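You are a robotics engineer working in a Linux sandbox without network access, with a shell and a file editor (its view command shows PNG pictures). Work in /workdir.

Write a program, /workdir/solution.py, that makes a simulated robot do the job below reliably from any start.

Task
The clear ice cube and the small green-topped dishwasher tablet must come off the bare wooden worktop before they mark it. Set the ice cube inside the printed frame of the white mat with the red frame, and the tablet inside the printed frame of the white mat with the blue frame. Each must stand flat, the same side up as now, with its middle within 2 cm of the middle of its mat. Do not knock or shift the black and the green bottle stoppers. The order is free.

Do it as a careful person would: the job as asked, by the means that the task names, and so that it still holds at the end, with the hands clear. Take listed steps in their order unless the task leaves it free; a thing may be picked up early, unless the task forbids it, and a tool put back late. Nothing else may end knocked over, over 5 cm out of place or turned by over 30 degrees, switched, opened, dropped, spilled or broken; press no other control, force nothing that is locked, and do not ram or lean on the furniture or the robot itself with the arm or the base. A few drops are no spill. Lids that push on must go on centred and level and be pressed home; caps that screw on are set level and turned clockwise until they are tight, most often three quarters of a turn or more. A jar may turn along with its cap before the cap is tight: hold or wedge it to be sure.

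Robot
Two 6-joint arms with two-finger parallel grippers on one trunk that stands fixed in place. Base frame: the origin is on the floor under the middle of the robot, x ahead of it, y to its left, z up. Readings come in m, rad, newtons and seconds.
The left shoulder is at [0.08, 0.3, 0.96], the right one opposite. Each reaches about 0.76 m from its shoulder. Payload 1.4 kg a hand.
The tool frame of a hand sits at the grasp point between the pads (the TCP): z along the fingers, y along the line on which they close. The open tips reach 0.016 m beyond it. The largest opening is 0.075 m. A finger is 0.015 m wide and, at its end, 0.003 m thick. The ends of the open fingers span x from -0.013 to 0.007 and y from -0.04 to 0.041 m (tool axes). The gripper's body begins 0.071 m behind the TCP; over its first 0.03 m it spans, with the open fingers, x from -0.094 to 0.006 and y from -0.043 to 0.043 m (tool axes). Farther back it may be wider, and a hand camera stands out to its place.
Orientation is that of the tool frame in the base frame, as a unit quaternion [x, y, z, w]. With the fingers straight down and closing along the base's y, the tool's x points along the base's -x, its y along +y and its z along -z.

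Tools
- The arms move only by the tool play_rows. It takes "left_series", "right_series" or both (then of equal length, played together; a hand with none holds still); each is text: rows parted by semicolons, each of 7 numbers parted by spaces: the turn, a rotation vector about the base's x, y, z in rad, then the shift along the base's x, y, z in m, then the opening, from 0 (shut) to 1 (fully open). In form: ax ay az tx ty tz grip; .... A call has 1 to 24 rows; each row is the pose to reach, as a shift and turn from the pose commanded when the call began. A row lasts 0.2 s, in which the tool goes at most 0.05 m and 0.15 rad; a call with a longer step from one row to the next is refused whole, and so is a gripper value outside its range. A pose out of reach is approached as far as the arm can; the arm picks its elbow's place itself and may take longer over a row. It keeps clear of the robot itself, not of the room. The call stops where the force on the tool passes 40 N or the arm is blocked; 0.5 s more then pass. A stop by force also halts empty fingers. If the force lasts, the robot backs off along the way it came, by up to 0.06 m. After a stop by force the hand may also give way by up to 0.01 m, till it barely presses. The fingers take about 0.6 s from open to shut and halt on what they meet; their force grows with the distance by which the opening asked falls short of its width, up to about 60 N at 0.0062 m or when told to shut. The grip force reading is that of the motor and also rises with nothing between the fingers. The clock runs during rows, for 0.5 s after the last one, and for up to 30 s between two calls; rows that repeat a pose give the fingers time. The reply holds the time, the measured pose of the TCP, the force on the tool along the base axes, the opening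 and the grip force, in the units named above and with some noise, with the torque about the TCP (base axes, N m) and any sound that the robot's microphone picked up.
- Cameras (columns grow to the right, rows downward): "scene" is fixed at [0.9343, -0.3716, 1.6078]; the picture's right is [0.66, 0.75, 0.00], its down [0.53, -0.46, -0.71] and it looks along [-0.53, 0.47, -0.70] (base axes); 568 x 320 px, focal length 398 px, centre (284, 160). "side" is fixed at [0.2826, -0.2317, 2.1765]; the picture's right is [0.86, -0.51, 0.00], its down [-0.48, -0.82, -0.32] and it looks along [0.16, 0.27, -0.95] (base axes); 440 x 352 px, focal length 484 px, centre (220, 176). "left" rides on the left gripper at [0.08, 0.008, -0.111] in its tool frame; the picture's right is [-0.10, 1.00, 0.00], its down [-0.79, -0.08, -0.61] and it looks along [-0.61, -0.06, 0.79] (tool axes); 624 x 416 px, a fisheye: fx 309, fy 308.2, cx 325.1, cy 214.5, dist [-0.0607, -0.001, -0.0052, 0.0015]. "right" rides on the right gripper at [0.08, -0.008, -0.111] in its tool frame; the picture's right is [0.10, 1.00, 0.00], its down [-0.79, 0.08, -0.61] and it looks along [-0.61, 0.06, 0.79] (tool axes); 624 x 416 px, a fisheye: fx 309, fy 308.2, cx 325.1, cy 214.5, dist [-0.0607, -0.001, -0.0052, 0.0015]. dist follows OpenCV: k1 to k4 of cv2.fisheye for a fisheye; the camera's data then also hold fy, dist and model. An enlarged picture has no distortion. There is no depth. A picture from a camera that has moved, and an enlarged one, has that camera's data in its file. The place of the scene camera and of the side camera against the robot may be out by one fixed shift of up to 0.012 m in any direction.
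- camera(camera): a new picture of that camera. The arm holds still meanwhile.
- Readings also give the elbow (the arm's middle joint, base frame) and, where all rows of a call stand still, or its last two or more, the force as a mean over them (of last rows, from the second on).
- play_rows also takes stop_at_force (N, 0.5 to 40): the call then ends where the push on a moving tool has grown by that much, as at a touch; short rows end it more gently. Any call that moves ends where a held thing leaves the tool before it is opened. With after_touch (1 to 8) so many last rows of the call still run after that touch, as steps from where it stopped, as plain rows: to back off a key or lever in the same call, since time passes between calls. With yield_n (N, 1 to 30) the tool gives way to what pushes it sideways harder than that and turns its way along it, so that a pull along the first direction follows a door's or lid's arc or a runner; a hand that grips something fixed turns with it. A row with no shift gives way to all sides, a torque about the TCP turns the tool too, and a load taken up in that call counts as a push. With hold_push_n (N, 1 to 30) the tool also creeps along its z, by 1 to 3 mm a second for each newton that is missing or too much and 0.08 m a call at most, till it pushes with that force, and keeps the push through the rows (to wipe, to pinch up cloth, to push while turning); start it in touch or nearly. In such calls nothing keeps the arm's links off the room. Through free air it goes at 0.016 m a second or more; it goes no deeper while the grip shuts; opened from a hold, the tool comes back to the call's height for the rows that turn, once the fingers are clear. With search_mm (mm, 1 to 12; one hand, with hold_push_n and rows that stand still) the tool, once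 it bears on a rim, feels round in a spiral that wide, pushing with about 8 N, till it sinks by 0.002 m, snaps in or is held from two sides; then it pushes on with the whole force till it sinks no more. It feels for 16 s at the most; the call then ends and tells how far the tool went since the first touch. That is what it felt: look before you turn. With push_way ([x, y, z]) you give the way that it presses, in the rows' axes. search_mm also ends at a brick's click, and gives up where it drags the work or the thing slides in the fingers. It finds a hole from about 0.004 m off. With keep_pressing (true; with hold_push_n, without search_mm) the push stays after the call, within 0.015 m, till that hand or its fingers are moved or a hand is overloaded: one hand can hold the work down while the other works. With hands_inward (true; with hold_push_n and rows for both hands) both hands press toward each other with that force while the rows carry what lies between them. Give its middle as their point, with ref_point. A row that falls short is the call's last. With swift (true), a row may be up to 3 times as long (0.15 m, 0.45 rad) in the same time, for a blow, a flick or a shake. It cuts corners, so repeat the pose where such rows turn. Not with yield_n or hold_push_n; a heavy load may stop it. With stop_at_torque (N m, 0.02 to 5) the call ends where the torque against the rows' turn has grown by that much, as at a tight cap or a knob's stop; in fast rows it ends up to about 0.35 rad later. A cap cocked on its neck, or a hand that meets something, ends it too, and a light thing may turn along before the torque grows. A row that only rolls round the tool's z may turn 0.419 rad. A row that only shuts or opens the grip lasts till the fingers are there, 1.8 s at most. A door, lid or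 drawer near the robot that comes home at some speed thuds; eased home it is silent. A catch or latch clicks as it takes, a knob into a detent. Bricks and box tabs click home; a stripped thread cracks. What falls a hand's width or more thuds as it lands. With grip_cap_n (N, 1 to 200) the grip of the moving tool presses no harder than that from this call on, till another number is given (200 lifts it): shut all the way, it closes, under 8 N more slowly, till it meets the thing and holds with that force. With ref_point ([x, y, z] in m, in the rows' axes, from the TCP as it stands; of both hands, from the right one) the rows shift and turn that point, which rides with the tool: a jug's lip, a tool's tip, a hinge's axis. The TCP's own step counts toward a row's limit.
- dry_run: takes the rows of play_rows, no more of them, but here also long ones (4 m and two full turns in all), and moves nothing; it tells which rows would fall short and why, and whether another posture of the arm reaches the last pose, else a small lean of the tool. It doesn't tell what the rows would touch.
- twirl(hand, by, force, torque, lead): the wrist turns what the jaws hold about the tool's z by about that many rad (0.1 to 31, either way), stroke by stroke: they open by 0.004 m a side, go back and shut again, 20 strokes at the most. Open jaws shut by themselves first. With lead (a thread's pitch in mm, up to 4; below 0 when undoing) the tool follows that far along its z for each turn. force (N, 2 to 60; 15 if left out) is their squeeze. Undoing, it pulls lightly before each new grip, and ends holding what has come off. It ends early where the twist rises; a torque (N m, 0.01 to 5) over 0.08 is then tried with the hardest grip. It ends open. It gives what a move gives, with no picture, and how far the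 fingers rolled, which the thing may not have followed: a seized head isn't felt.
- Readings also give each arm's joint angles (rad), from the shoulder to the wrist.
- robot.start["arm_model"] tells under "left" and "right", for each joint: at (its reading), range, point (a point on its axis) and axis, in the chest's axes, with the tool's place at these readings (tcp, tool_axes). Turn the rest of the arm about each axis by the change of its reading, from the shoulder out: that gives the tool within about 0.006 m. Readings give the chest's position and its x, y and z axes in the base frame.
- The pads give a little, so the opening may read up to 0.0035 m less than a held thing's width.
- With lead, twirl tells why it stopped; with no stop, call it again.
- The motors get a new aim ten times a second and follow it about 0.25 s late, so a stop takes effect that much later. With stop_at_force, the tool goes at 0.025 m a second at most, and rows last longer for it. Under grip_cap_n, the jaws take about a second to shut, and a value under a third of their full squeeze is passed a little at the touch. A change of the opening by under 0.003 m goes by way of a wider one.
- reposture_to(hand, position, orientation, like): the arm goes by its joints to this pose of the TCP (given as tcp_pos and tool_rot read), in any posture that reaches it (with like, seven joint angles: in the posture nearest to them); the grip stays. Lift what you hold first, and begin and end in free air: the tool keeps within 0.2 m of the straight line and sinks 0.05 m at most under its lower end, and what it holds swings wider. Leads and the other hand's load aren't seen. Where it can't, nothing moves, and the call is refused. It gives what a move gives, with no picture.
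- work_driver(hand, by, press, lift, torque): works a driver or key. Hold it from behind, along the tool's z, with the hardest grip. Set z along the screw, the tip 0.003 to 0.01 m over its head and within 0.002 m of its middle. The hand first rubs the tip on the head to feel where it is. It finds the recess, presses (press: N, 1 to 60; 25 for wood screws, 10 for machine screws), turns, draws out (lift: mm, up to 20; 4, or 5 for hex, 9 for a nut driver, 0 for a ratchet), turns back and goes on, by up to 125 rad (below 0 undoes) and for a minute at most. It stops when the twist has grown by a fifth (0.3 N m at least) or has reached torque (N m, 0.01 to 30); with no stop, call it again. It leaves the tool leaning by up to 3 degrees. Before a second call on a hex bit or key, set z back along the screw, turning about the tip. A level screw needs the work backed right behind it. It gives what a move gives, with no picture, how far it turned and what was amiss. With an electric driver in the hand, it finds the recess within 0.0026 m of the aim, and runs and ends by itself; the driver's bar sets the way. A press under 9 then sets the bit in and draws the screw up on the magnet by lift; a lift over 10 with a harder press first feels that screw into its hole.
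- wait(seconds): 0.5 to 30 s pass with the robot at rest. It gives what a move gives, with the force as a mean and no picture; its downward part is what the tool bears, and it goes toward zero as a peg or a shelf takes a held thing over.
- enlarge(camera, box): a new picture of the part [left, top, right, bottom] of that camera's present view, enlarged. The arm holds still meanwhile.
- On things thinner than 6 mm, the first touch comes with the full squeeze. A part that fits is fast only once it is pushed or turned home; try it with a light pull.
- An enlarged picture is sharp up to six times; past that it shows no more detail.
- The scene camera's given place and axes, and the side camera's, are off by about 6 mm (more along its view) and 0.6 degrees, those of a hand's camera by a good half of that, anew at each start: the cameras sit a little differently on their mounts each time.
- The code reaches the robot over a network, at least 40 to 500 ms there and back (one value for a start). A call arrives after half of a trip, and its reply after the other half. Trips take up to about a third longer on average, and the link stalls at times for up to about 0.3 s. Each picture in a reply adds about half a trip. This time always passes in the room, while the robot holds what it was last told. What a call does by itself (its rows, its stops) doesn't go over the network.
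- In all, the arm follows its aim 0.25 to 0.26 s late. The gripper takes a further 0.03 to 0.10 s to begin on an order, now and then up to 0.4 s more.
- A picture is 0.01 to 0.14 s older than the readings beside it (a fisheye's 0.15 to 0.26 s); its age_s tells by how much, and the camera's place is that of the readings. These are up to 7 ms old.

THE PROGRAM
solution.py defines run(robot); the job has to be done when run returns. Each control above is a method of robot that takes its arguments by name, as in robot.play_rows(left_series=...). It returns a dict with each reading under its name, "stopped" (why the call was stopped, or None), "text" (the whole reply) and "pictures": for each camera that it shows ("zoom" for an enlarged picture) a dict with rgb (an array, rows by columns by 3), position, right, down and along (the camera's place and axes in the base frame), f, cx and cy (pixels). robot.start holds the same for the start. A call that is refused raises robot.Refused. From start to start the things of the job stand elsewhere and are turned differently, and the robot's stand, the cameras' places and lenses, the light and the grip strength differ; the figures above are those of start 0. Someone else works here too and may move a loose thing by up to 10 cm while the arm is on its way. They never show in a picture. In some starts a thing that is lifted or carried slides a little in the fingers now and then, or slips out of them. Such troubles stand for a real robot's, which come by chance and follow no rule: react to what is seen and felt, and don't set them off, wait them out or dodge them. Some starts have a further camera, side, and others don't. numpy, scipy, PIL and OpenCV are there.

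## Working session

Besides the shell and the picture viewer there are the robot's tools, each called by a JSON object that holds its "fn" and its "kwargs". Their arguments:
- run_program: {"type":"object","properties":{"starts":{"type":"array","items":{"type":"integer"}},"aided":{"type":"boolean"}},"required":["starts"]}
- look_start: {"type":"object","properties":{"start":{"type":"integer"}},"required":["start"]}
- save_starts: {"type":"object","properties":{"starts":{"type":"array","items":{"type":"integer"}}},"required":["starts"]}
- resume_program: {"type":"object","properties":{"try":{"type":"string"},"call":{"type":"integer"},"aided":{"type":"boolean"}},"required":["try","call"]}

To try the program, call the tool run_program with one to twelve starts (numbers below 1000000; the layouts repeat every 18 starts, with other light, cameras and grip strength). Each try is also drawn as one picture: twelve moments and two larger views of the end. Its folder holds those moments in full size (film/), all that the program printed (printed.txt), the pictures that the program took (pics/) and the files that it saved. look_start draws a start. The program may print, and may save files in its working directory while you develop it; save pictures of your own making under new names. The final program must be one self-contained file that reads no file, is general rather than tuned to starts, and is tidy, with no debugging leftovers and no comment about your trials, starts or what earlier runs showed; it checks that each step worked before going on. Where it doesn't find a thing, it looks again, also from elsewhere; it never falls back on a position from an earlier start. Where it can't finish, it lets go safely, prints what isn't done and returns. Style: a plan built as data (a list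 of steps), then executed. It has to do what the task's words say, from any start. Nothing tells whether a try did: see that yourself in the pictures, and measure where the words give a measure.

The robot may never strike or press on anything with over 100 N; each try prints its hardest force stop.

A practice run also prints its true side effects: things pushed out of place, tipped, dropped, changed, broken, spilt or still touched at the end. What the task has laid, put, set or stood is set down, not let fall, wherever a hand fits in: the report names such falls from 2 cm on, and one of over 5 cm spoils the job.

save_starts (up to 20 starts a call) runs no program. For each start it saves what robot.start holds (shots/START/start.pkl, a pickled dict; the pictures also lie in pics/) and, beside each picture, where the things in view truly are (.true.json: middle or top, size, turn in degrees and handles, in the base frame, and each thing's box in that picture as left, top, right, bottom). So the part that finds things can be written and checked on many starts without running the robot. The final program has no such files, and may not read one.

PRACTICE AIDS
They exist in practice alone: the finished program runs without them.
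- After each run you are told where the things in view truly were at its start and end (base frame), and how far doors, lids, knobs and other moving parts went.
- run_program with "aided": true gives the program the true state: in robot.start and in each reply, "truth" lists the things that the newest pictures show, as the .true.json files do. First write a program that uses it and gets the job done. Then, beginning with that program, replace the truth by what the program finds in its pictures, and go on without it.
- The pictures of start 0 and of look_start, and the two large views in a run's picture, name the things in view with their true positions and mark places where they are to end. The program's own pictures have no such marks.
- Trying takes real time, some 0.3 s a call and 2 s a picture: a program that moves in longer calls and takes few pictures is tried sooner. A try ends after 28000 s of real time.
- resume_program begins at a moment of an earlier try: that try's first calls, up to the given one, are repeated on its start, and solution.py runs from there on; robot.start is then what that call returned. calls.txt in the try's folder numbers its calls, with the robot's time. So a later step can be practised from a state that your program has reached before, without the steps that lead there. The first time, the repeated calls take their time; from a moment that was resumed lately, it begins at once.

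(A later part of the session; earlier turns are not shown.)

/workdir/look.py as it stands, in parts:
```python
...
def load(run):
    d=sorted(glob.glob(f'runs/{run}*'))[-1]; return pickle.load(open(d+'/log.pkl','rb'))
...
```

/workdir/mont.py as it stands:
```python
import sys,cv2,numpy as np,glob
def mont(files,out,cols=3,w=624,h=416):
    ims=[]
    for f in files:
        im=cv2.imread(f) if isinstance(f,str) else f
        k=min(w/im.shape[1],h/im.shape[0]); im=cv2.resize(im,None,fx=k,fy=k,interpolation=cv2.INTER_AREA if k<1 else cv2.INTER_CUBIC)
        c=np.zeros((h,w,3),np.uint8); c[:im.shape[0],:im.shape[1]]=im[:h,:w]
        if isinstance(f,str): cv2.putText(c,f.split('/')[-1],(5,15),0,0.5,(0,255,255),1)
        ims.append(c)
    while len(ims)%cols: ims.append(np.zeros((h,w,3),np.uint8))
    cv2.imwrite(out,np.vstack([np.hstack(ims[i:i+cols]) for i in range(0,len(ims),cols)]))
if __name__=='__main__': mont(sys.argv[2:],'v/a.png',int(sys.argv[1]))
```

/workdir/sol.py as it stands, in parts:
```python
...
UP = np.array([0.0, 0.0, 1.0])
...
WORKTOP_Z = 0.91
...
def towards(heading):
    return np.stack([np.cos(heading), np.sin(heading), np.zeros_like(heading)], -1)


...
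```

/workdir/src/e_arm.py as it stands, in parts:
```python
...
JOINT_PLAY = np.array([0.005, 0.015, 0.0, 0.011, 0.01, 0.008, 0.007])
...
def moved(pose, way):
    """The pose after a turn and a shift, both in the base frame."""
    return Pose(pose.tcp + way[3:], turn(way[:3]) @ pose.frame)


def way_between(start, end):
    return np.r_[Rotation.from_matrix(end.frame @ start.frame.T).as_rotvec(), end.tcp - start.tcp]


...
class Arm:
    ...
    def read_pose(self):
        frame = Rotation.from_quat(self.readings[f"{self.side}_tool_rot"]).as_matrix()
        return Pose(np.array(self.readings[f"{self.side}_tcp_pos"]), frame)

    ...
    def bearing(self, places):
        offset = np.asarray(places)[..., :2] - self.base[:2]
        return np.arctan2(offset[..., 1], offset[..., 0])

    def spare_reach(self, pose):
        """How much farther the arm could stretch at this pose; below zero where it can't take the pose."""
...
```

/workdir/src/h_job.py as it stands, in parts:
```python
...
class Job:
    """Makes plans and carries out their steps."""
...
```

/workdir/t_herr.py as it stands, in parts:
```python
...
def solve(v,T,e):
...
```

```bash
cd /workdir && cat > t_fric3.py <<'E'
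from look import *
np.set_printoptions(precision=1,suppress=True,linewidth=220,sign=' ')
class R: pass
L=load(sys.argv[1]); r=R(); r.start=L['start']; j=Job(r); a,b=map(int,sys.argv[2:4]); act=[1,3,4]
cmd={s:j.arms[s].read_pose for s in j.arms}
for i,(n,k,rep) in enumerate(L['calls']):
    if n!='play_rows': continue
    side='left' if 'left_series' in k else 'right'; arm=j.arms[side]
    rows=np.array([x.split() for x in k[side+'_series'].split(';')],float)[:,:6]
    q0=np.array(arm.readings[side+'_joint angles']); arm.readings=rep; P=arm.joint_play; q=np.array(rep[side+'_joint angles'])
    cmd[side]=moved(cmd[side],rows[-1])
    if rep['stopped']: cmd[side]=arm.read_pose
    off=way_between(arm.read_pose,cmd[side]); out=towards(arm.bearing(arm.read_pose.tcp)); B=np.array([out,UP])
    W=np.diag([1/0.004]*3+[1/0.001]*3); A=W@P; damp=np.linalg.solve(A.T@A+np.eye(7),A.T@W@off)
    tu=rows[1] if len(rows)>2 else rows[0]
    if a<=i+1<=b: print(i+1,'tu',B@tu[3:]*1e3,'way',B@(rows[-1]-tu)[3:]*1e3,'dq',((q-q0)/np.maximum(JOINT_PLAY,1e-9))[act],'off',B@off[3:]*1e3,'lag',(np.linalg.pinv(P)@off)[act],'damp',damp[act],'z%.0f'%((arm.read_pose.tcp[2]-WORKTOP_Z)*1e3),'reach%.0f'%(arm.spare_reach(arm.read_pose)*1e3),'q',q[act].round(2))
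E
python3 t_fric3.py 012_start10 56 114; python3 -c "
import pickle; print(pickle.load(open('/workdir/runs/012_start10/log.pkl','rb'))['calls'][95][2]['text'][:900])"
```

```text
56 tu [ 4.3 -8.2] way [ 85.7  23. ] dq [  7.7 -13.4 -31.2] off [ 3.  -7.1] lag [ 0.4  1.6 -2.4] damp [ 1.  -0.2 -1. ] z120 reach5 q [ 0.9  0.5  0.7]
59 tu [-0.7  6.1] way [ -1.2 -11.5] dq [-1.7  6.8 -5.5] off [ 0.5 -6.4] lag [ 0.4  0.7 -0.4] damp [ 0.6  0.2 -0.1] z114 reach8 q [ 0.9  0.6  0.7]
60 tu [ 2.9 -5.9] way [ 16.5 -46.4] dq [ 8.1 -2.8 -6.2] off [ 1.  -4.5] lag [ 0.5  0.  -0.6] damp [ 0.6 -0.1 -0.4] z60 reach7 q [ 1.   0.6  0.6]
61 tu [ 1.1  3.5] way [-2.3  7.9] dq [-1.1  3.6 -2.8] off [-0.   7.2] lag [-0.7 -0.1  0.1] damp [-0.7 -0.2  0.1] z59 reach8 q [ 1.   0.6  0.6]
62 tu [ 0.  -0.1] way [-2.2  8.2] dq [-0.9  1.   0. ] off [-0.2 11.8] lag [-0.6 -2.   1.6] damp [-1.1 -0.3  0.4] z63 reach9 q [ 1.   0.6  0.6]
65 tu [  3.1 -11.9] way [ 17.1 -33.5] dq [ 11.9 -19.7   3.1] off [-0.5 -2.9] lag [-2.6  8.3 -5.4] damp [ 0.3  0.1 -0.3] z32 reach2 q [ 1.2  0.4  0.6]
66 tu [ 0.  0.] way [-3.5 -2.8] dq [ -6.1  17.8 -11.7] off [-0.9 -3.4] lag [ 1.3 -3.3  3.3] damp [ 0.2  0.1  0.8] z30 reach8 q [ 1.1  0.6  0.5]
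69 tu [ 0.  0.] way [ 2.3 -6.5] dq [  6.4 -16.2  12.2] off [ 1.1 -0.5] lag [-0.7  2.5 -2.3] damp [ 0.2 -0.2 -0.6] z20 reach1 q [ 1.2  0.4  0.6]
70 tu [ 0. -0.] way [ 2.  3.] dq [ -4.5  11.4 -10.4] off [-0.4 -7.8] lag [ 1.4 -1.9  1.6] damp [ 0.7  0.2  0.2] z31 reach5 q [ 1.1  0.5  0.5]
71 tu [-0.  0.] way [-1.5 -7.3] dq [ 4.7 -9.6  7.5] off [-1.  -1.1] lag [-1.   2.9 -1.6] damp [-0.   0.2  0.1] z16 reach2 q [ 1.2  0.4  0.6]
72 tu [ 0.  0.] way [-0.6  6.8] dq [-3.7  9.5 -5.6] off [ 1.   2.7] lag [ 0.4 -1.8  0.9] damp [-0.1 -0.3 -0.1] z19 reach5 q [ 1.1  0.5  0.5]
73 tu [ 0.  0.] way [ 0.  0.] dq [-0.3  0.3 -0.7] off [ 0.4  0.5] lag [ 1.1 -3.3  2.4] damp [-0.  -0.1  0.3] z22 reach6 q [ 1.1  0.5  0.5]
74 tu [-1.9  7.2] way [-7.2 16. ] dq [-2.5  3.6  3. ] off [  0.9  19.6] lag [-2.1  0.3 -0.4] damp [-1.8 -0.5  0.1] z26 reach7 q [ 1.1  0.6  0.5]
75 tu [ 0.  0.] way [  2.4  11.9] dq [-2.9  3.  -3.2] off [ 0.  0.] lag [ 0.  0.  0.] damp [ 0.  0.  0.] z46 reach9 q [ 1.1  0.6  0.5]
76 tu [ 0.  0.] way [ 0.  0.] dq [-0.6  2.1 -1.4] off [ 0.7  1.7] lag [ 0.4 -1.6  1. ] damp [-0.1 -0.2  0. ] z44 reach10 q [ 1.1  0.6  0.5]
77 tu [  0.1  10.5] way [-10.   38.3] dq [-1.9 -9.8 12.6] off [-0.2  8.2] lag [ 0.7 -4.6  3.4] damp [-0.7 -0.3  0.5] z86 reach5 q [ 1.   0.5  0.6]
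80 tu [-2.5  3.6] way [-25.2  17.1] dq [-6.4  5.2  9.8] off [-0.6  8.4] lag [ 0.7 -4.5  3.5] damp [-0.8 -0.4  0.6] z107 reach8 q [ 0.9  0.6  0.7]
83 tu [ 0.5 -2.6] way [ 3.4 -3.7] dq [ 1.9 -6.5  3.4] off [ 0.8 -3.1] lag [ 1.3 -2.7  1.8] damp [ 0.4 -0.   0. ] z112 reach4 q [ 0.9  0.5  0.8]
84 tu [ 0.2 -1.6] way [ 19.2 -50. ] dq [  5.3   2.8 -10.8] off [  1.1 -10.2] lag [ 1.8 -1.9  1. ] damp [ 1.1  0.1 -0.2] z67 reach6 q [ 1.   0.5  0.6]
85 tu [-0.2 -0.6] way [ 0.2 -5.5] dq [ 1.9 -2.4  1.1] off [-0.7 -8.4] lag [ 0.2  1.8 -1. ] damp [ 0.7  0.4  0. ] z60 reach4 q [ 1.1  0.5  0.7]
88 tu [  0.2 -12.8] way [ 15.2 -35.3] dq [ 6.9 -1.3 -6.5] off [ 2.8 -5.9] lag [ 3.  -6.1  2.8] damp [ 1.  -0.5 -0.7] z9 reach4 q [ 1.2  0.5  0.6]
89 tu [ 0.  0.] way [  3.3  15.3] dq [ 1.9 -6.4  2.1] off [ 1.4  3.4] lag [ 1.3 -4.4  2.4] damp [-0.2 -0.3 -0.1] z15 reach2 q [ 1.2  0.4  0.6]
90 tu [ 0.3  0.2] way [-1.4  9.4] dq [-2.4  3.6 -2.1] off [ 0.6  3. ] lag [ 1.3 -4.6  3.1] damp [-0.2 -0.2  0.3] z25 reach3 q [ 1.1  0.5  0.6]
93 tu [ -0.  -10.5] way [ 3.2 -5.1] dq [  5.3 -14.4   7.7] off [  0.4 -13.5] lag [ 15.5 -39.9  24.1] damp [ 1.2  0.4  0.4] z26 reach0 q [ 1.2  0.3  0.7]
94 tu [ 0.  0.] way [-0.1 -6. ] dq [ 3.5 -3.8  4.2] off [ 4.9  4.3] lag [  58.9 -165.5   94. ] damp [-0.1 -0.4 -0.4] z2 reach0 q [ 1.3  0.3  0.7]
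95 tu [ 0.1 -0.1] way [  4.5  17.8] dq [-3.6  0.9 -2.6] off [  4.1 -13.5] lag [  58.3 -159.2   91.8] damp [ 1.4  0.3  0.1] z37 reach-0 q [ 1.2  0.3  0.7]
96 tu [-0.1  0.1] way [ -1.  -17.6] dq [ 4.3  0.5  4.5] off [ 14.7  20.5] lag [  66.5 -190.2  106.1] damp [-0.8 -1.9 -2.2] z-14 reach0 q [ 1.3  0.3  0.7]
97 tu [  1.6  16. ] way [-10.  40.] dq [-6.5 -1.1  0.4] off [ 2.4  8.5] lag [ 125.  -353.   205.5] damp [-1.2  0.6  2.4] z54 reach-0 q [ 1.2  0.3  0.7]
98 tu [  1.1  11.5] way [-15.6  29.8] dq [-9.8 18.7 -1.3] off [  8.3  37.4] lag [ 14.3 -50.7  32. ] damp [-2.4 -3.   1.2] z66 reach3 q [ 1.1  0.5  0.7]
99 tu [-2.1 -7.3] way [-10.9  43.3] dq [-9.9 13.2 -5.6] off [  7.2  30.3] lag [ 10.8 -38.7  26.7] damp [-1.2 -4.1  2.5] z109 reach9 q [ 0.9  0.6  0.7]
102 tu [ 0.1 -0.1] way [ 0.8 -1.8] dq [ 1.1 -5.8  4.2] off [  8.1  19.3] lag [ 14.9 -47.   31.4] damp [-0.3 -3.4  2.1] z118 reach7 q [ 0.9  0.6  0.7]
103 tu [ 1.4 -3.8] way [ 19.2 -51.9] dq [  7.3   0.9 -10.4] off [  6.6  19.3] lag [ 12.1 -40.2  28.4] damp [-0.8 -2.8  2.8] z63 reach7 q [ 1.   0.6  0.6]
104 tu [-2.1  8.3] way [-2.9  3.8] dq [-0.1 -1.5  3.1] off [  5.1  28.3] lag [ 10.5 -38.4  27.1] damp [-1.8 -2.6  2.7] z66 reach6 q [ 1.   0.6  0.6]
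107 tu [ 2.6 -8.4] way [ 18.  -36.9] dq [ 7.2 -6.5 -4.9] off [  8.5  15.2] lag [ 15.1 -47.   30.4] damp [-0.5 -2.2  1.3] z34 reach3 q [ 1.1  0.5  0.6]
108 tu [-1.3 -4.2] way [ 0.8 -4.7] dq [ 0.   3.8 -3.8] off [  6.8  18.1] lag [ 12.8 -42.1  29.4] damp [-0.9 -2.2  2.6] z22 reach5 q [ 1.1  0.5  0.5]
109 tu [ 0.  0.] way [-0.4  7. ] dq [ 0.3 -0.5  0.7] off [  7.2  25.5] lag [ 13.4 -46.3  32.5] damp [-1.7 -2.4  3.1] z22 reach5 q [ 1.1  0.5  0.6]
112 tu [ 0.1 -0.1] way [ 3.  1.] dq [  5.5 -15.3   8.9] off [  7.   27.7] lag [  33.  -101.2   62.2] damp [-2.3 -1.1  1.8] z20 reach1 q [ 1.2  0.3  0.6]
113 tu [-0.  0.] way [-0.2  2.2] dq [-4.9 13.4 -8.7] off [  7.7  27.3] lag [ 13.  -45.2  30.6] damp [-1.8 -2.3  2.3] z23 reach4 q [ 1.1  0.5  0.6]
114 tu [ 0.  0.] way [ 0.  0.] dq [-1.1  1.4 -1.1] off [  7.6  22.4] lag [ 13.3 -44.6  30.6] damp [-1.3 -2.4  2.4] z28 reach5 q [ 1.1  0.5  0.5]
time: 144.4
left_tcp_pos: [0.393, 0.3016, 0.8887]
left_tool_rot: [-0.001, 1.0, -0.002, -0.01]
left_ft_force: [-0.7, 0.0, -0.4]
left_moment: [-0.01, 0.03, -0.02]
left_gripper_width: 0.0749
left_gripper_force: 0.0
left_joint angles: [-0.005, 0.466, 0.0, 1.616, 1.077, 1.567, -0.003]
left_elbow: [0.1999, 0.2992, 1.1951]
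right_tcp_pos: [0.6456, 0.0213, 0.8958]
right_tool_rot: [-0.186, 0.894, 0.071, 0.402]
right_ft_force: [3.9, 1.6, -1.8]
right_moment: [-0.05, 0.13, 0.05]
right_gripper_width: 0.0578
right_gripper_force: 0.1
right_joint angles: [0.524, 1.297, 0.0, 0.284, 0.726, 1.677, 0.066]
right_elbow: [0.2979, -0.1608, 1.0326]
right hand out of reach, approached as far as the arm can: row 5 (row 5: the arm is stretched; short by 0.006 m and 0.017 rad)
right joints allow a turn about the tool's z of: [1.92, -2.094]
chest position: [-0.0001, 0.0002, 0.9601]
chest axes: [[1.0, 0.0, 0.0], [0.0, 
```

```bash
cd /workdir && ls && wc -l src/*.py && cat build.sh ed.py && cat src/a_head.py src/b_view.py
```

```text
__pycache__
build.sh
data.py
ed.py
herr.pkl
layouts.pkl
lib.py
look.py
mont.py
pics
rec.pkl
runs
shots
sol.py
solution.py
src
start0
summ.py
t_col.py
t_det.py
t_fing.py
t_fixed.py
t_fric.py
t_fric2.py
t_fric3.py
t_g.py
t_hand.py
t_hand2.py
t_herr.py
t_lay.py
t_mats.py
t_plan.py
t_rec.py
t_show.py
t_spot.py
t_v.py
v
   76 src/a_head.py
   94 src/b_view.py
  207 src/c_outline.py
  125 src/d_belief.py
  212 src/e_arm.py
  141 src/f_eyes.py
  204 src/g_plan.py
  258 src/h_job.py
   98 src/z_dev.py
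 1415 total
#!/bin/bash
cd /workdir; cat src/[a-y]_*.py > sol.py
if [ "$1" = dev ]; then cat sol.py src/z_dev.py > solution.py; elif [ "$1" = final ]; then cp sol.py solution.py; fi
def sub(f,a,b,n=1):
    f=f if '/' in f or f.startswith(('t_','look')) else __import__('glob').glob(f'/workdir/src/{f}_*.py')[0]
    s=open(f).read(); assert a in s,(f,a); open(f,'w').write(s.replace(a,b,n))
"""Set the ice cube on the red-framed mat and the dishwasher tablet on the blue-framed mat."""
from collections import namedtuple
from functools import cached_property
from itertools import chain, product

import cv2
import numpy as np
from scipy.ndimage import maximum_filter
from scipy.spatial.transform import Rotation

UP = np.array([0.0, 0.0, 1.0])
DEG = np.pi / 180
WORKTOP_Z = 0.91
WORKTOP_MIDDLE, NEAREST_WORKTOP = np.array([0.6, 0.0]), 0.28

# Half sizes, height and yaw symmetry; the pixels per metre needed to find it; the outline scores that
# confirm it where it is expected and that settle a search for it.
Kind = namedtuple("Kind", "half height period resolution fair sure")
ICE, TABLET = "ice cube", "tablet"
RED_MAT, BLUE_MAT = "red-framed mat", "blue-framed mat"
MATS = (RED_MAT, BLUE_MAT)
# The two stoppers, and room for whatever else looks like one and has to be kept clear of.
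STOPPERS = tuple(f"stopper {number}" for number in range(1, 5))
KINDS = {
    TABLET: Kind((0.019, 0.0135), 0.016, 180 * DEG, 600, 0.65, 0.78),
    **dict.fromkeys(MATS, Kind((0.047, 0.047), 0.002, 90 * DEG, 200, 0.42, 0.68)),
    **dict.fromkeys(STOPPERS, Kind((0.016, 0.016), 0.035, 0.0, 600, 0.50, 0.63)),
    ICE: Kind((0.016, 0.016), 0.032, 90 * DEG, 1000, 0.50, 0.76),
}
MAT_OF = {ICE: RED_MAT, TABLET: BLUE_MAT}
NEEDED = {ICE, TABLET, *MATS}
SOUGHT = NEEDED | set(STOPPERS[:2])
FRAME_INNER, FRAME_OUTER = 0.0365, 0.0411
ICE_ROUNDING = 0.003
MAT_THICKNESS = KINDS[RED_MAT].height


class Setback(Exception):
    """A step did not work out, so the rest of the plan has to be made anew."""


def unit(vectors):
    return vectors / (np.linalg.norm(vectors, axis=-1, keepdims=True) + 1e-12)


def turn(vector):
    return Rotation.from_rotvec(vector).as_matrix()


def wrap(angle, period=2 * np.pi):
    return (angle + period / 2) % period - period / 2


def towards(heading):
    return np.stack([np.cos(heading), np.sin(heading), np.zeros_like(heading)], -1)


def on_worktop(place, height=0.0):
    place = np.asarray(place, float)[..., :2]
    return np.concatenate([place, np.full(place.shape[:-1] + (1,), WORKTOP_Z + height)], -1)


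def apart(a, b):
    return float(np.hypot(a[0] - b[0], a[1] - b[1]))


def size_of(name):
    return float(np.hypot(*KINDS[name].half)) if KINDS[name].period else KINDS[name].half[0]


def grid(*axes):
    return np.stack(np.meshgrid(*axes, indexing="ij"), -1)


def blur(image, sigma):
    return cv2.GaussianBlur(image, (0, 0), sigma)


# ---------------------------------------------------------------- pictures

class View:
    """A picture with the place and the lens of its camera."""

    def __init__(self, picture, camera):
        self.camera = camera
        self.rgb = np.asarray(picture["rgb"], np.float32)
        self.eye = np.array(picture["position"], float)
        self.axes = Rotation.from_matrix([picture[k] for k in ("right", "down", "along")]).as_matrix()
        self.focal = np.array([picture["f"], picture.get("fy", picture["f"])], float)
        self.centre = np.array([picture["cx"], picture["cy"]], float)
        self.fisheye = picture["dist"] if picture.get("model") == "fisheye" else None
        self.size = np.array(self.rgb.shape[1::-1])
        self.hidden = np.zeros(self.rgb.shape[:2], np.uint8)
        self.given_eye, self.given_axes = self.eye, self.axes
        self.pivot, self.frame = self.eye, self.axes.T

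    def lens(self, local):
        """Pixels of points given in the camera's axes."""
        if self.fisheye is None:
            scale = 1 / np.maximum(local[..., 2], 1e-4)
        else:
            radius = np.hypot(local[..., 0], local[..., 1]) + 1e-12
            angle = np.arctan2(radius, local[..., 2])
            bend = np.polyval([*self.fisheye[::-1], 1.0], np.minimum(angle, 1.3) ** 2)
            scale = angle * bend / radius
        return self.centre + self.focal * local[..., :2] * scale[..., None]

    def project(self, points):
        return self.lens((points - self.eye) @ self.axes.T)

    @staticmethod
    def sample(image, pixels):
        flat = np.float32(pixels).reshape(-1, 2) - np.float32(0.5)
        width = int(np.sqrt(len(flat))) + 1
        rows = np.pad(flat, ((0, width * width - len(flat)), (0, 0))).reshape(width, width, 2)
        values = cv2.remap(image, rows, None, cv2.INTER_LINEAR, borderMode=cv2.BORDER_REPLICATE)
        return values.ravel()[:len(flat)].reshape(pixels.shape[:-1])

    def shows(self, pixels):
        inside = ((pixels > 3) & (pixels < self.size - 3)).all(-1)
        if self.fisheye is not None:
            inside &= np.linalg.norm((pixels - self.centre) / self.focal, axis=-1) < 0.98
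        cell = np.clip(pixels, 0, self.size - 1).astype(int)
        return inside & (self.hidden[cell[..., 1], cell[..., 0]] == 0)

    def hide(self, points):
        """Marks what lies behind the solid spanned by these points as not seen."""
        pixels = np.clip(self.project(points), -4000, 4000)
        cv2.fillConvexPoly(self.hidden, cv2.convexHull(np.int32(pixels)), 1)

    def pixels_per_metre(self, points):
        return self.focal[0] / np.linalg.norm(points - self.eye, axis=-1)

    @cached_property
    def light(self):
        return np.log(self.rgb @ np.float32([0.35, 0.45, 0.2]) + 12)

    @cached_property
    def dark(self):
        return -np.log(self.rgb[..., 0] + 12)

    @cached_property
    def green(self):
        red, green = self.rgb[..., 0], self.rgb[..., 1]
        return (green - red) / (green + red + 24)

    @cached_property
    def dark_or_green(self):
        return self.dark + 2 * self.green

    @cached_property
    def blue(self):
        red, blue = self.rgb[..., 0], self.rgb[..., 2]
        return (blue - red) / (blue + red + 24)

    @cached_property
    def lines(self):
        """Structure tensor of the finest detail, which the wood lacks and the edges of the ice have."""
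        fine = blur(self.light, 0.7) - blur(self.light, 1.8)
        across, down = (cv2.Sobel(fine, cv2.CV_32F, *order, scale=1 / 8) for order in ((1, 0), (0, 1)))
        return [blur(product, 1.0) for product in (across * across, across * down, down * down)]

    @cached_property
    def detail(self):
        return 0.5 * np.log(self.lines[0] + self.lines[2] + np.float32(1e-3 ** 2))

    def line_strength(self, pixels, normals):
        xx, xy, yy = (self.sample(part, pixels) for part in self.lines)
        x, y = normals[..., 0], normals[..., 1]
        return 0.5 * np.log(np.maximum(xx * x * x + 2 * xy * x * y + yy * y * y, 0) + 1e-3 ** 2)
```

```bash
cd /workdir && cat src/c_outline.py src/d_belief.py
```

```text
# ---------------------------------------------------------------- outlines of the things

# Points on an edge, with its direction, the way out of the thing, and the picture channel that drops by
# about `contrast` from `gap` inside the edge to `gap` outside it.
Edges = namedtuple("Edges", "points tangents outward channel contrast gap")


def box_corners(half, low, high):
    return grid([-half[0], half[0]], [-half[1], half[1]], [low, high]).reshape(-1, 3)


def drum_corners(radius, low, high):
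    angles = np.arange(12) * np.pi / 6
    return np.array([[radius * np.cos(a), radius * np.sin(a), z] for a in angles for z in (low, high)])


def flatten(points, eye, middle):
    ray = unit(middle - eye)
    side = unit(np.cross(ray, np.eye(3)[np.argmin(np.abs(ray))]))
    offsets = points - eye
    return np.float32(np.c_[offsets @ side, offsets @ np.cross(ray, side)] / (offsets @ ray)[:, None])


def silhouette(corners, eye, rounding, spacing):
    """Points, tangents and outward normals on the outline of a rounded convex solid as seen from the eye."""
    middle = corners.mean(0)
    first = corners[cv2.convexHull(flatten(corners, eye, middle), returnPoints=False).ravel()]
    sides = np.roll(first, -1, 0) - first
    outward = unit(np.cross(first - eye, sides))
    outward *= np.sign(np.sum(outward * (first - middle), -1, keepdims=True))
    seen_length = np.linalg.norm(np.cross(sides, unit(first - eye)), axis=-1)
    counts = np.round(seen_length / spacing).astype(int)
    index = np.repeat(np.arange(len(first)), counts)
    along = np.concatenate([(np.arange(n) + 0.75) / (n + 0.5) for n in counts])[:, None]
    return first[index] + along * sides[index] + rounding * outward[index], unit(sides)[index], outward[index]


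def square(half, reach, count, height):
    """Points, tangents and outward normals on the sides of a level square, up to `reach` from their middles."""
    outward = np.repeat([towards(k * np.pi / 2) for k in range(4)], count, 0)
    tangents = np.cross(UP, outward)
    along = np.tile(np.linspace(-reach, reach, count), 4)[:, None]
    return half * outward + along * tangents + height * UP, tangents, outward


def stopper_outline(eye):
    solids = drum_corners(0.0148, 0.001, 0.0115), drum_corners(0.0078, 0.012, 0.034)
    parts = []
    for own, other in (solids, solids[::-1]):
        edge = silhouette(own, eye, 0.001, 0.004)
        cover = cv2.convexHull(flatten(other, eye, other.mean(0)))
        beside = flatten(edge[0] + 0.002 * edge[2], eye, other.mean(0))
        free = [cv2.pointPolygonTest(cover, tuple(map(float, p)), False) < 0 for p in beside]
        parts.append([array[free] for array in edge])
    return [np.concatenate(pair) for pair in zip(*parts)]


def outline(name, pose, eye):
    """The edges that a thing standing at pose (x, y, yaw) shows to the eye."""
    axes, foot = turn(pose[2] * UP), on_worktop(pose)
    eye = (eye - foot) @ axes
    half, height = np.array(KINDS[name].half), KINDS[name].height
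    if name in MATS:
        inner = square(FRAME_INNER, 0.028, 6, height)
        outer = square(FRAME_OUTER, 0.028, 6, height)
        frame = [np.concatenate(pair) for pair in zip(inner, (outer[0], outer[1], -outer[2]))]
        edges = [Edges(*frame, "light", 0.2, 0.0023),
                 Edges(*silhouette(box_corners(half, 0.0005, height), eye, 0, 0.012), "light", 0.4, 0.003)]
    elif name == TABLET:
        green_layer = box_corners(half - 0.0015, 0.0115, height - 0.0015)
        edges = [Edges(*silhouette(green_layer, eye, 0.0015, 0.004), "green", 0.12, 0.003)]
    elif name in STOPPERS:
        edges = [Edges(*stopper_outline(eye), "dark_or_green", 0.6, 0.003)]
    else:
        core = box_corners(half - ICE_ROUNDING, ICE_ROUNDING, height - ICE_ROUNDING)
        edges = [Edges(*silhouette(core, eye, ICE_ROUNDING - 0.0003, 0.003), "lines", 0.8, 0.0025)]
    return [e._replace(points=e.points @ axes.T + foot, tangents=e.tangents @ axes.T, outward=e.outward @ axes.T)
            for e in edges]


def in_picture(view, edges):
    """Pixels and unit normals of the edge points, and their gap in pixels."""
    pixels = view.project(edges.points)
    tangents = unit(view.project(edges.points + 1e-4 * edges.tangents) - pixels)
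    normals = tangents[:, ::-1] * [1, -1]
    gaps = np.sum((view.project(edges.points + edges.gap * edges.outward) - pixels) * normals, -1)
    return pixels, normals * np.sign(gaps)[:, None], np.abs(gaps)


def edge_response(view, edges, pixels, normals, gaps):
    """How strongly the picture shows the edges at these pixels; 1 is a clear edge."""
    if edges.channel == "lines":
        step = np.clip(gaps, 4.0, 9.0)[..., None] * normals
        outside = np.maximum(view.line_strength(pixels + step, normals), view.line_strength(pixels + 1.6 * step, normals))
        return (view.line_strength(pixels, normals) - outside) / edges.contrast
    step = np.maximum(gaps, 0.9)[..., None] * normals
    channel = getattr(view, edges.channel)
    return (view.sample(channel, pixels - step) - view.sample(channel, pixels + step)) / edges.contrast


def match(view, all_edges, shifts, slack, needed):
    """Share of an outline that the picture confirms, for each of the shifts.

    Slack widens the edges; where less than the needed share of them is in view, the rest counts as missing.
    """
    total, seen, count = 0.0, 0.0, 0
    for edges in all_edges:
        _, normals, gaps = in_picture(view, edges)
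        pixels = view.project(edges.points + shifts[:, None])
        shown = view.shows(pixels)
        response = np.tanh(edge_response(view, edges, pixels, normals, slack * gaps))
        total, seen, count = total + (response * shown).sum(-1), seen + shown.sum(-1), count + len(gaps)
    return total / np.maximum(seen, needed * count + 1e-9)


def best_pose(view, name, guess, radius, step, yaws, slack=1.0, needed=0.85):
    """The best matching pose on a grid round the guess, and its score."""
    steps = np.arange(-radius, radius + 1e-9, step)
    shifts = grid(steps, steps, [0.0]).reshape(-1, 3)
    best = -1.0, np.array(guess)
    for yaw in yaws if KINDS[name].period else [0.0]:
        pose = np.array([guess[0], guess[1], yaw])
        scores = match(view, outline(name, pose, view.eye), shifts, slack, needed)
        if scores.max() > best[0]:
            best = scores.max(), pose + shifts[scores.argmax()]
    return best


def polish(view, name, pose):
    return best_pose(view, name, pose, 0.0024, 0.0006, pose[2] + np.arange(-6, 7, 2) * DEG, slack=0.5)


def circle(count):
    return towards(np.arange(count) * 2 * np.pi / count)[:, :2]


def rings(view, name, places, radii):
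    """Pixels on rings of these radii round the middle of a small thing at each of the places."""
    middles = on_worktop(places, KINDS[name].height * (0.85 if name == TABLET else 0.45))
    offsets = np.multiply.outer(radii, circle(12)) * view.pixels_per_metre(middles)[..., None, None, None]
    return view.project(middles)[..., None, None, :] + offsets


def blob_map(view, name, cells, cell):
    """A cheap measure, over a grid on the worktop, of where a thing may be."""
    points = on_worktop(cells, KINDS[name].height / 2)
    shown = view.shows(view.project(points))
    if name in MATS:
        light = view.sample(view.light, view.project(points))
        ink = np.minimum(cv2.morphologyEx(light, cv2.MORPH_BLACKHAT, np.ones((7, 7))), 0.4) * shown
        paper = cv2.morphologyEx(light, cv2.MORPH_CLOSE, np.ones((7, 7)))
        ink *= np.clip((paper - blur(light, 0.08 / cell) + 0.1) / 0.3, 0, 1)
        radius = np.linalg.norm(grid(*[np.arange(-28, 29) * cell] * 2), axis=-1)
        return cv2.filter2D(ink, -1, np.float32((radius > 0.037) & (radius < 0.05)))
    channel = view.detail if name == ICE else view.green if name == TABLET else view.dark_or_green
    smooth = blur(channel, 0.002 * np.median(view.pixels_per_metre(points[shown])))
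    radii = [0.011, 0.015, 0.019, 0.033] if name == ICE else [0.007, 0.033]
    samples = view.sample(smooth, rings(view, name, cells, radii))
    inside, around = np.sort(samples[..., :-1, :].max(-2), -1), np.sort(samples[..., -1, :], -1)
    return (inside[..., :6].mean(-1) - around[..., 5:9].mean(-1)) * shown


def looks_right(view, name, pose):
    """Colour checks that tell things of a like outline apart."""
    if name in MATS:
        frame, paper = (view.project(square(half, 0.026, 6, 0.002)[0] @ turn(pose[2] * UP).T + on_worktop(pose))
                        for half in ((FRAME_INNER + FRAME_OUTER) / 2, 0.031))
        tints = (view.sample(view.blue, frame) - view.sample(view.blue, paper))[view.shows(frame)]
        return len(tints) > 0 and np.mean(tints) * (1 if name == BLUE_MAT else -1) > 0.02
    pixels = rings(view, name, pose, [0.004, 0.008, 0.029, 0.034])
    colours = np.stack([view.sample(channel, pixels) for channel in (view.light, view.green, view.blue)], -1)
    around = colours[2:][view.shows(pixels[2:])]
    if len(around) < 12 or not view.shows(pixels[:2]).all():
        return False
    wood = np.median(around, 0)
    plain = np.mean((np.abs(around - wood) < [0.45, 0.06, 0.09]).all(-1))
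    clear = np.mean((np.abs(colours[:2] - wood) < [0.45, 0.06, 0.09]).all(-1))
    lighter, greener, _ = np.median(colours[:2], (0, 1)) - wood
    glare = 0.06 * (wood[0] > np.log(170))
    if plain < 0.6 or not (-0.33 < wood[1] < glare - 0.02 and -0.5 < wood[2] < glare - 0.04):
        return False
    if name == ICE:
        return abs(lighter) < 0.3 and clear > 0.7
    if name == TABLET:
        return greener > 0.1 and wood[0] + lighter > min(wood[0] - 0.25, np.log(110))
    return lighter + 0.9 < 9 * greener and (lighter < -0.15 or (lighter < 0.25 and greener > 0.17))


def search(view, name, middle, radius, tries=3):
    """Matches of a thing within a circle on the worktop as (score, pose), the best first."""
    cell = 0.002 if name in MATS else 0.004
    steps = np.arange(-radius - 0.05, radius + 0.05, cell)
    cells = grid(middle[0] + steps, middle[1] + steps)
    shown = view.shows(view.project(on_worktop(cells)))
    if shown.sum() < 100:
        return []
    cells = cells[np.ix_(shown.any(1), shown.any(0))]
    blobs = blob_map(view, name, cells, cell)
    peaks = (blobs == maximum_filter(blobs, round(0.028 / cell))) & (blobs > 0)
    peaks &= np.linalg.norm(cells - middle[:2], axis=-1) < radius
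    places = cells[peaks][np.argsort(-blobs[peaks])[:30]]
    places = places[:2 * tries] if name in MATS else [p for p in places if looks_right(view, name, p)][:tries]
    yaws = np.arange(0, KINDS[name].period - 1e-6, 7.5 * DEG)
    found = [polish(view, name, best_pose(view, name, place, 0.012, 0.002, yaws)[1]) for place in places]
    return sorted((entry for entry in found if looks_right(view, name, entry[1])), key=lambda entry: -entry[0])


# ---------------------------------------------------------------- what is known

class Belief:
    """The things' poses and the cameras' errors (shift and turn), with their joint uncertainty."""

    def __init__(self):
        self.slots, self.mean, self.spread = {}, np.zeros(0), np.zeros((0, 0))
        self.known = set()

    def __getitem__(self, key):
        return self.mean[self.slots[key]].copy()

    def reset(self, key, value, sigmas):
        if key not in self.slots:
            self.slots[key] = slice(len(self.mean), len(self.mean) + len(value))
            self.mean, self.spread = np.pad(self.mean, (0, len(value))), np.pad(self.spread, (0, len(value)))
        slot = self.slots[key]
        self.mean[slot] = value
        self.spread[slot, :] = self.spread[:, slot] = 0
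        self.loosen(key, sigmas)

    def loosen(self, key, sigmas):
        self.spread[self.slots[key], self.slots[key]] += np.diag(np.square(sigmas))

    def place(self, name, pose, sigma):
        self.reset(name, pose, [sigma, sigma, 8 * DEG])
        self.known.add(name)

    def aim(self, view):
        """Puts the view's camera where it is believed to be."""
        error = self[view.camera]
        spin = turn(view.frame @ error[3:])
        view.eye = view.pivot + view.frame @ error[:3] + spin @ (view.given_eye - view.pivot)
        view.axes = view.given_axes @ spin.T

    def slopes(self, view, name, points, directions):
        """How far a thing's points go along these directions in the picture for each change of the belief."""
        nudged = view.project(points[:, None] + 1e-4 * np.eye(3)) - view.project(points)[:, None]
        pull = np.sum(nudged * directions[:, None], -1) / 1e-4
        rows = np.zeros((len(points), len(self.mean)))
        rows[:, self.slots[name]] = np.c_[pull[:, :2], np.cross(points - on_worktop(self[name]), pull)[:, 2]]
        rows[:, self.slots[view.camera]] = -np.c_[pull @ view.frame, np.cross(points - view.pivot, pull) @ view.frame]
        return rows

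    def doubt(self, view, name):
        """Standard error, on the worktop, of the place where the view is expected to show a thing."""
        rows = self.slopes(view, name, np.array([on_worktop(self[name])] * 2), np.eye(2))
        rows = np.linalg.solve(rows[:, self.slots[name]][:, :2], rows)
        return np.sqrt(np.linalg.eigvalsh(rows @ self.spread @ rows.T)[-1])

    def edge_misses(self, view, name, reach):
        """Slopes, misses in pixels and weights of a thing's edge points against the edges nearby."""
        parts = []
        scale = view.pixels_per_metre(on_worktop(self[name]))
        sigma = np.hypot(0.5, (0.0009 if name == ICE else 0.0004) * scale)
        offsets = np.linspace(-1, 1, 25) * max(reach * scale, 1.5)
        for edges in outline(name, self[name], view.eye):
            pixels, normals, gaps = in_picture(view, edges)
            narrow = np.broadcast_to(gaps if name == ICE else np.minimum(gaps, 1.2), (len(offsets), len(gaps)))
            response = edge_response(view, edges, pixels + offsets[:, None, None] * normals, normals, narrow)
            misses = offsets[response.argmax(0)]
            usable = view.shows(pixels) & (response.max(0) > 0.3)
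            weights = usable * 8 / len(gaps) / (sigma ** 2 + (misses * 0.001 / reach) ** 2)
            parts.append((self.slopes(view, name, edges.points, normals), misses, weights))
        return [np.concatenate(part) for part in zip(*parts)]

    def fuse(self, view, name, seen, least_score):
        """Takes in a thing's outline, which the view shows near the pose `seen`, if it fits well enough."""
        def marks(pose):
            return np.repeat(on_worktop(pose[:2] + 0.012 * towards(pose[2] + np.array([0, np.pi]))[:, :2]), 2, 0)

        def adjust(rows, misses, weights):
            hessian = information + rows.T @ (rows * weights[:, None])
            self.mean += np.linalg.solve(hessian, rows.T @ (weights * misses) - information @ (self.mean - prior))
            self.aim(view)
            return hessian

        prior, information = self.mean.copy(), np.linalg.inv(self.spread)
        directions, goal = np.tile(np.eye(2), (2, 1)), view.project(marks(seen))
        for _ in range(3):
            points = marks(self[name])
            adjust(self.slopes(view, name, points, directions), np.sum((goal - view.project(points)) * directions, -1), np.ones(4))
        for reach in (0.003, 0.002, 0.0012):
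            adjust(*self.edge_misses(view, name, reach))
        score = match(view, outline(name, self[name], view.eye), np.zeros((1, 3)), 0.6, 0.45)[0]
        surprise = (self.mean - prior) @ information @ (self.mean - prior)
        fits = score >= least_score and surprise < 40
        if fits:
            rows, misses, weights = self.edge_misses(view, name, 0.0012)
            self.spread = np.linalg.inv(adjust(rows, misses, weights * np.clip((score - 0.25) / 0.65, 0.3, 1) ** 5))
        else:
            self.mean = prior
            self.aim(view)
        return fits

    def in_view(self, view, name):
        """Whether the view shows enough of a thing's expected place to tell if it is there."""
        pose = self[name]
        middle = on_worktop(pose, KINDS[name].height / 2)
        slope = (view.eye[2] - WORKTOP_Z) / np.linalg.norm(view.eye - middle)
        if slope < (0.25 if name in MATS else 0.14) or view.pixels_per_metre(middle) < KINDS[name].resolution:
            return False
        points = np.concatenate([edges.points for edges in outline(name, pose, view.eye)])
        return view.shows(view.project(points)).mean() > (0.45 if name in MATS else 0.7)

    def mat_under(self, name):
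        return next((mat for mat in MATS if mat != name and mat in self.known and apart(self[mat], self[name]) < 0.07), None)

    def track(self, view, name):
        """Looks for a thing where it is expected, and takes in what is seen of it."""
        self.loosen(name, [0.0007, 0.0007, 0.3 * DEG])
        pose, radius = self[name], np.clip(3 * self.doubt(view, name), 0.006, 0.054)
        yaw_steps = np.ceil(np.sqrt(np.diag(self.spread)[self.slots[name]][2]) / (3 * DEG)) + 1
        yaws = pose[2] + 5 * DEG * np.arange(-yaw_steps, yaw_steps + 1)
        score, seen = best_pose(view, name, pose, radius, 0.002 if radius > 0.015 else 0.001, yaws, needed=0.45)
        if score < KINDS[name].sure + 0.1:
            better, elsewhere = best_pose(view, name, pose, radius + 0.016, 0.002, yaws, needed=0.45)
            if better > max(score + 0.1, KINDS[name].sure):
                score, seen = better, elsewhere
                self.loosen(name, [0.01, 0.01, 5 * DEG])
        plausible = looks_right(view, name, seen) or (name not in MATS and self.mat_under(name))
        least_score = KINDS[name].fair if plausible else np.inf if name in MATS else KINDS[name].sure
        return score > least_score / 2 and self.fuse(view, name, seen, least_score)
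```

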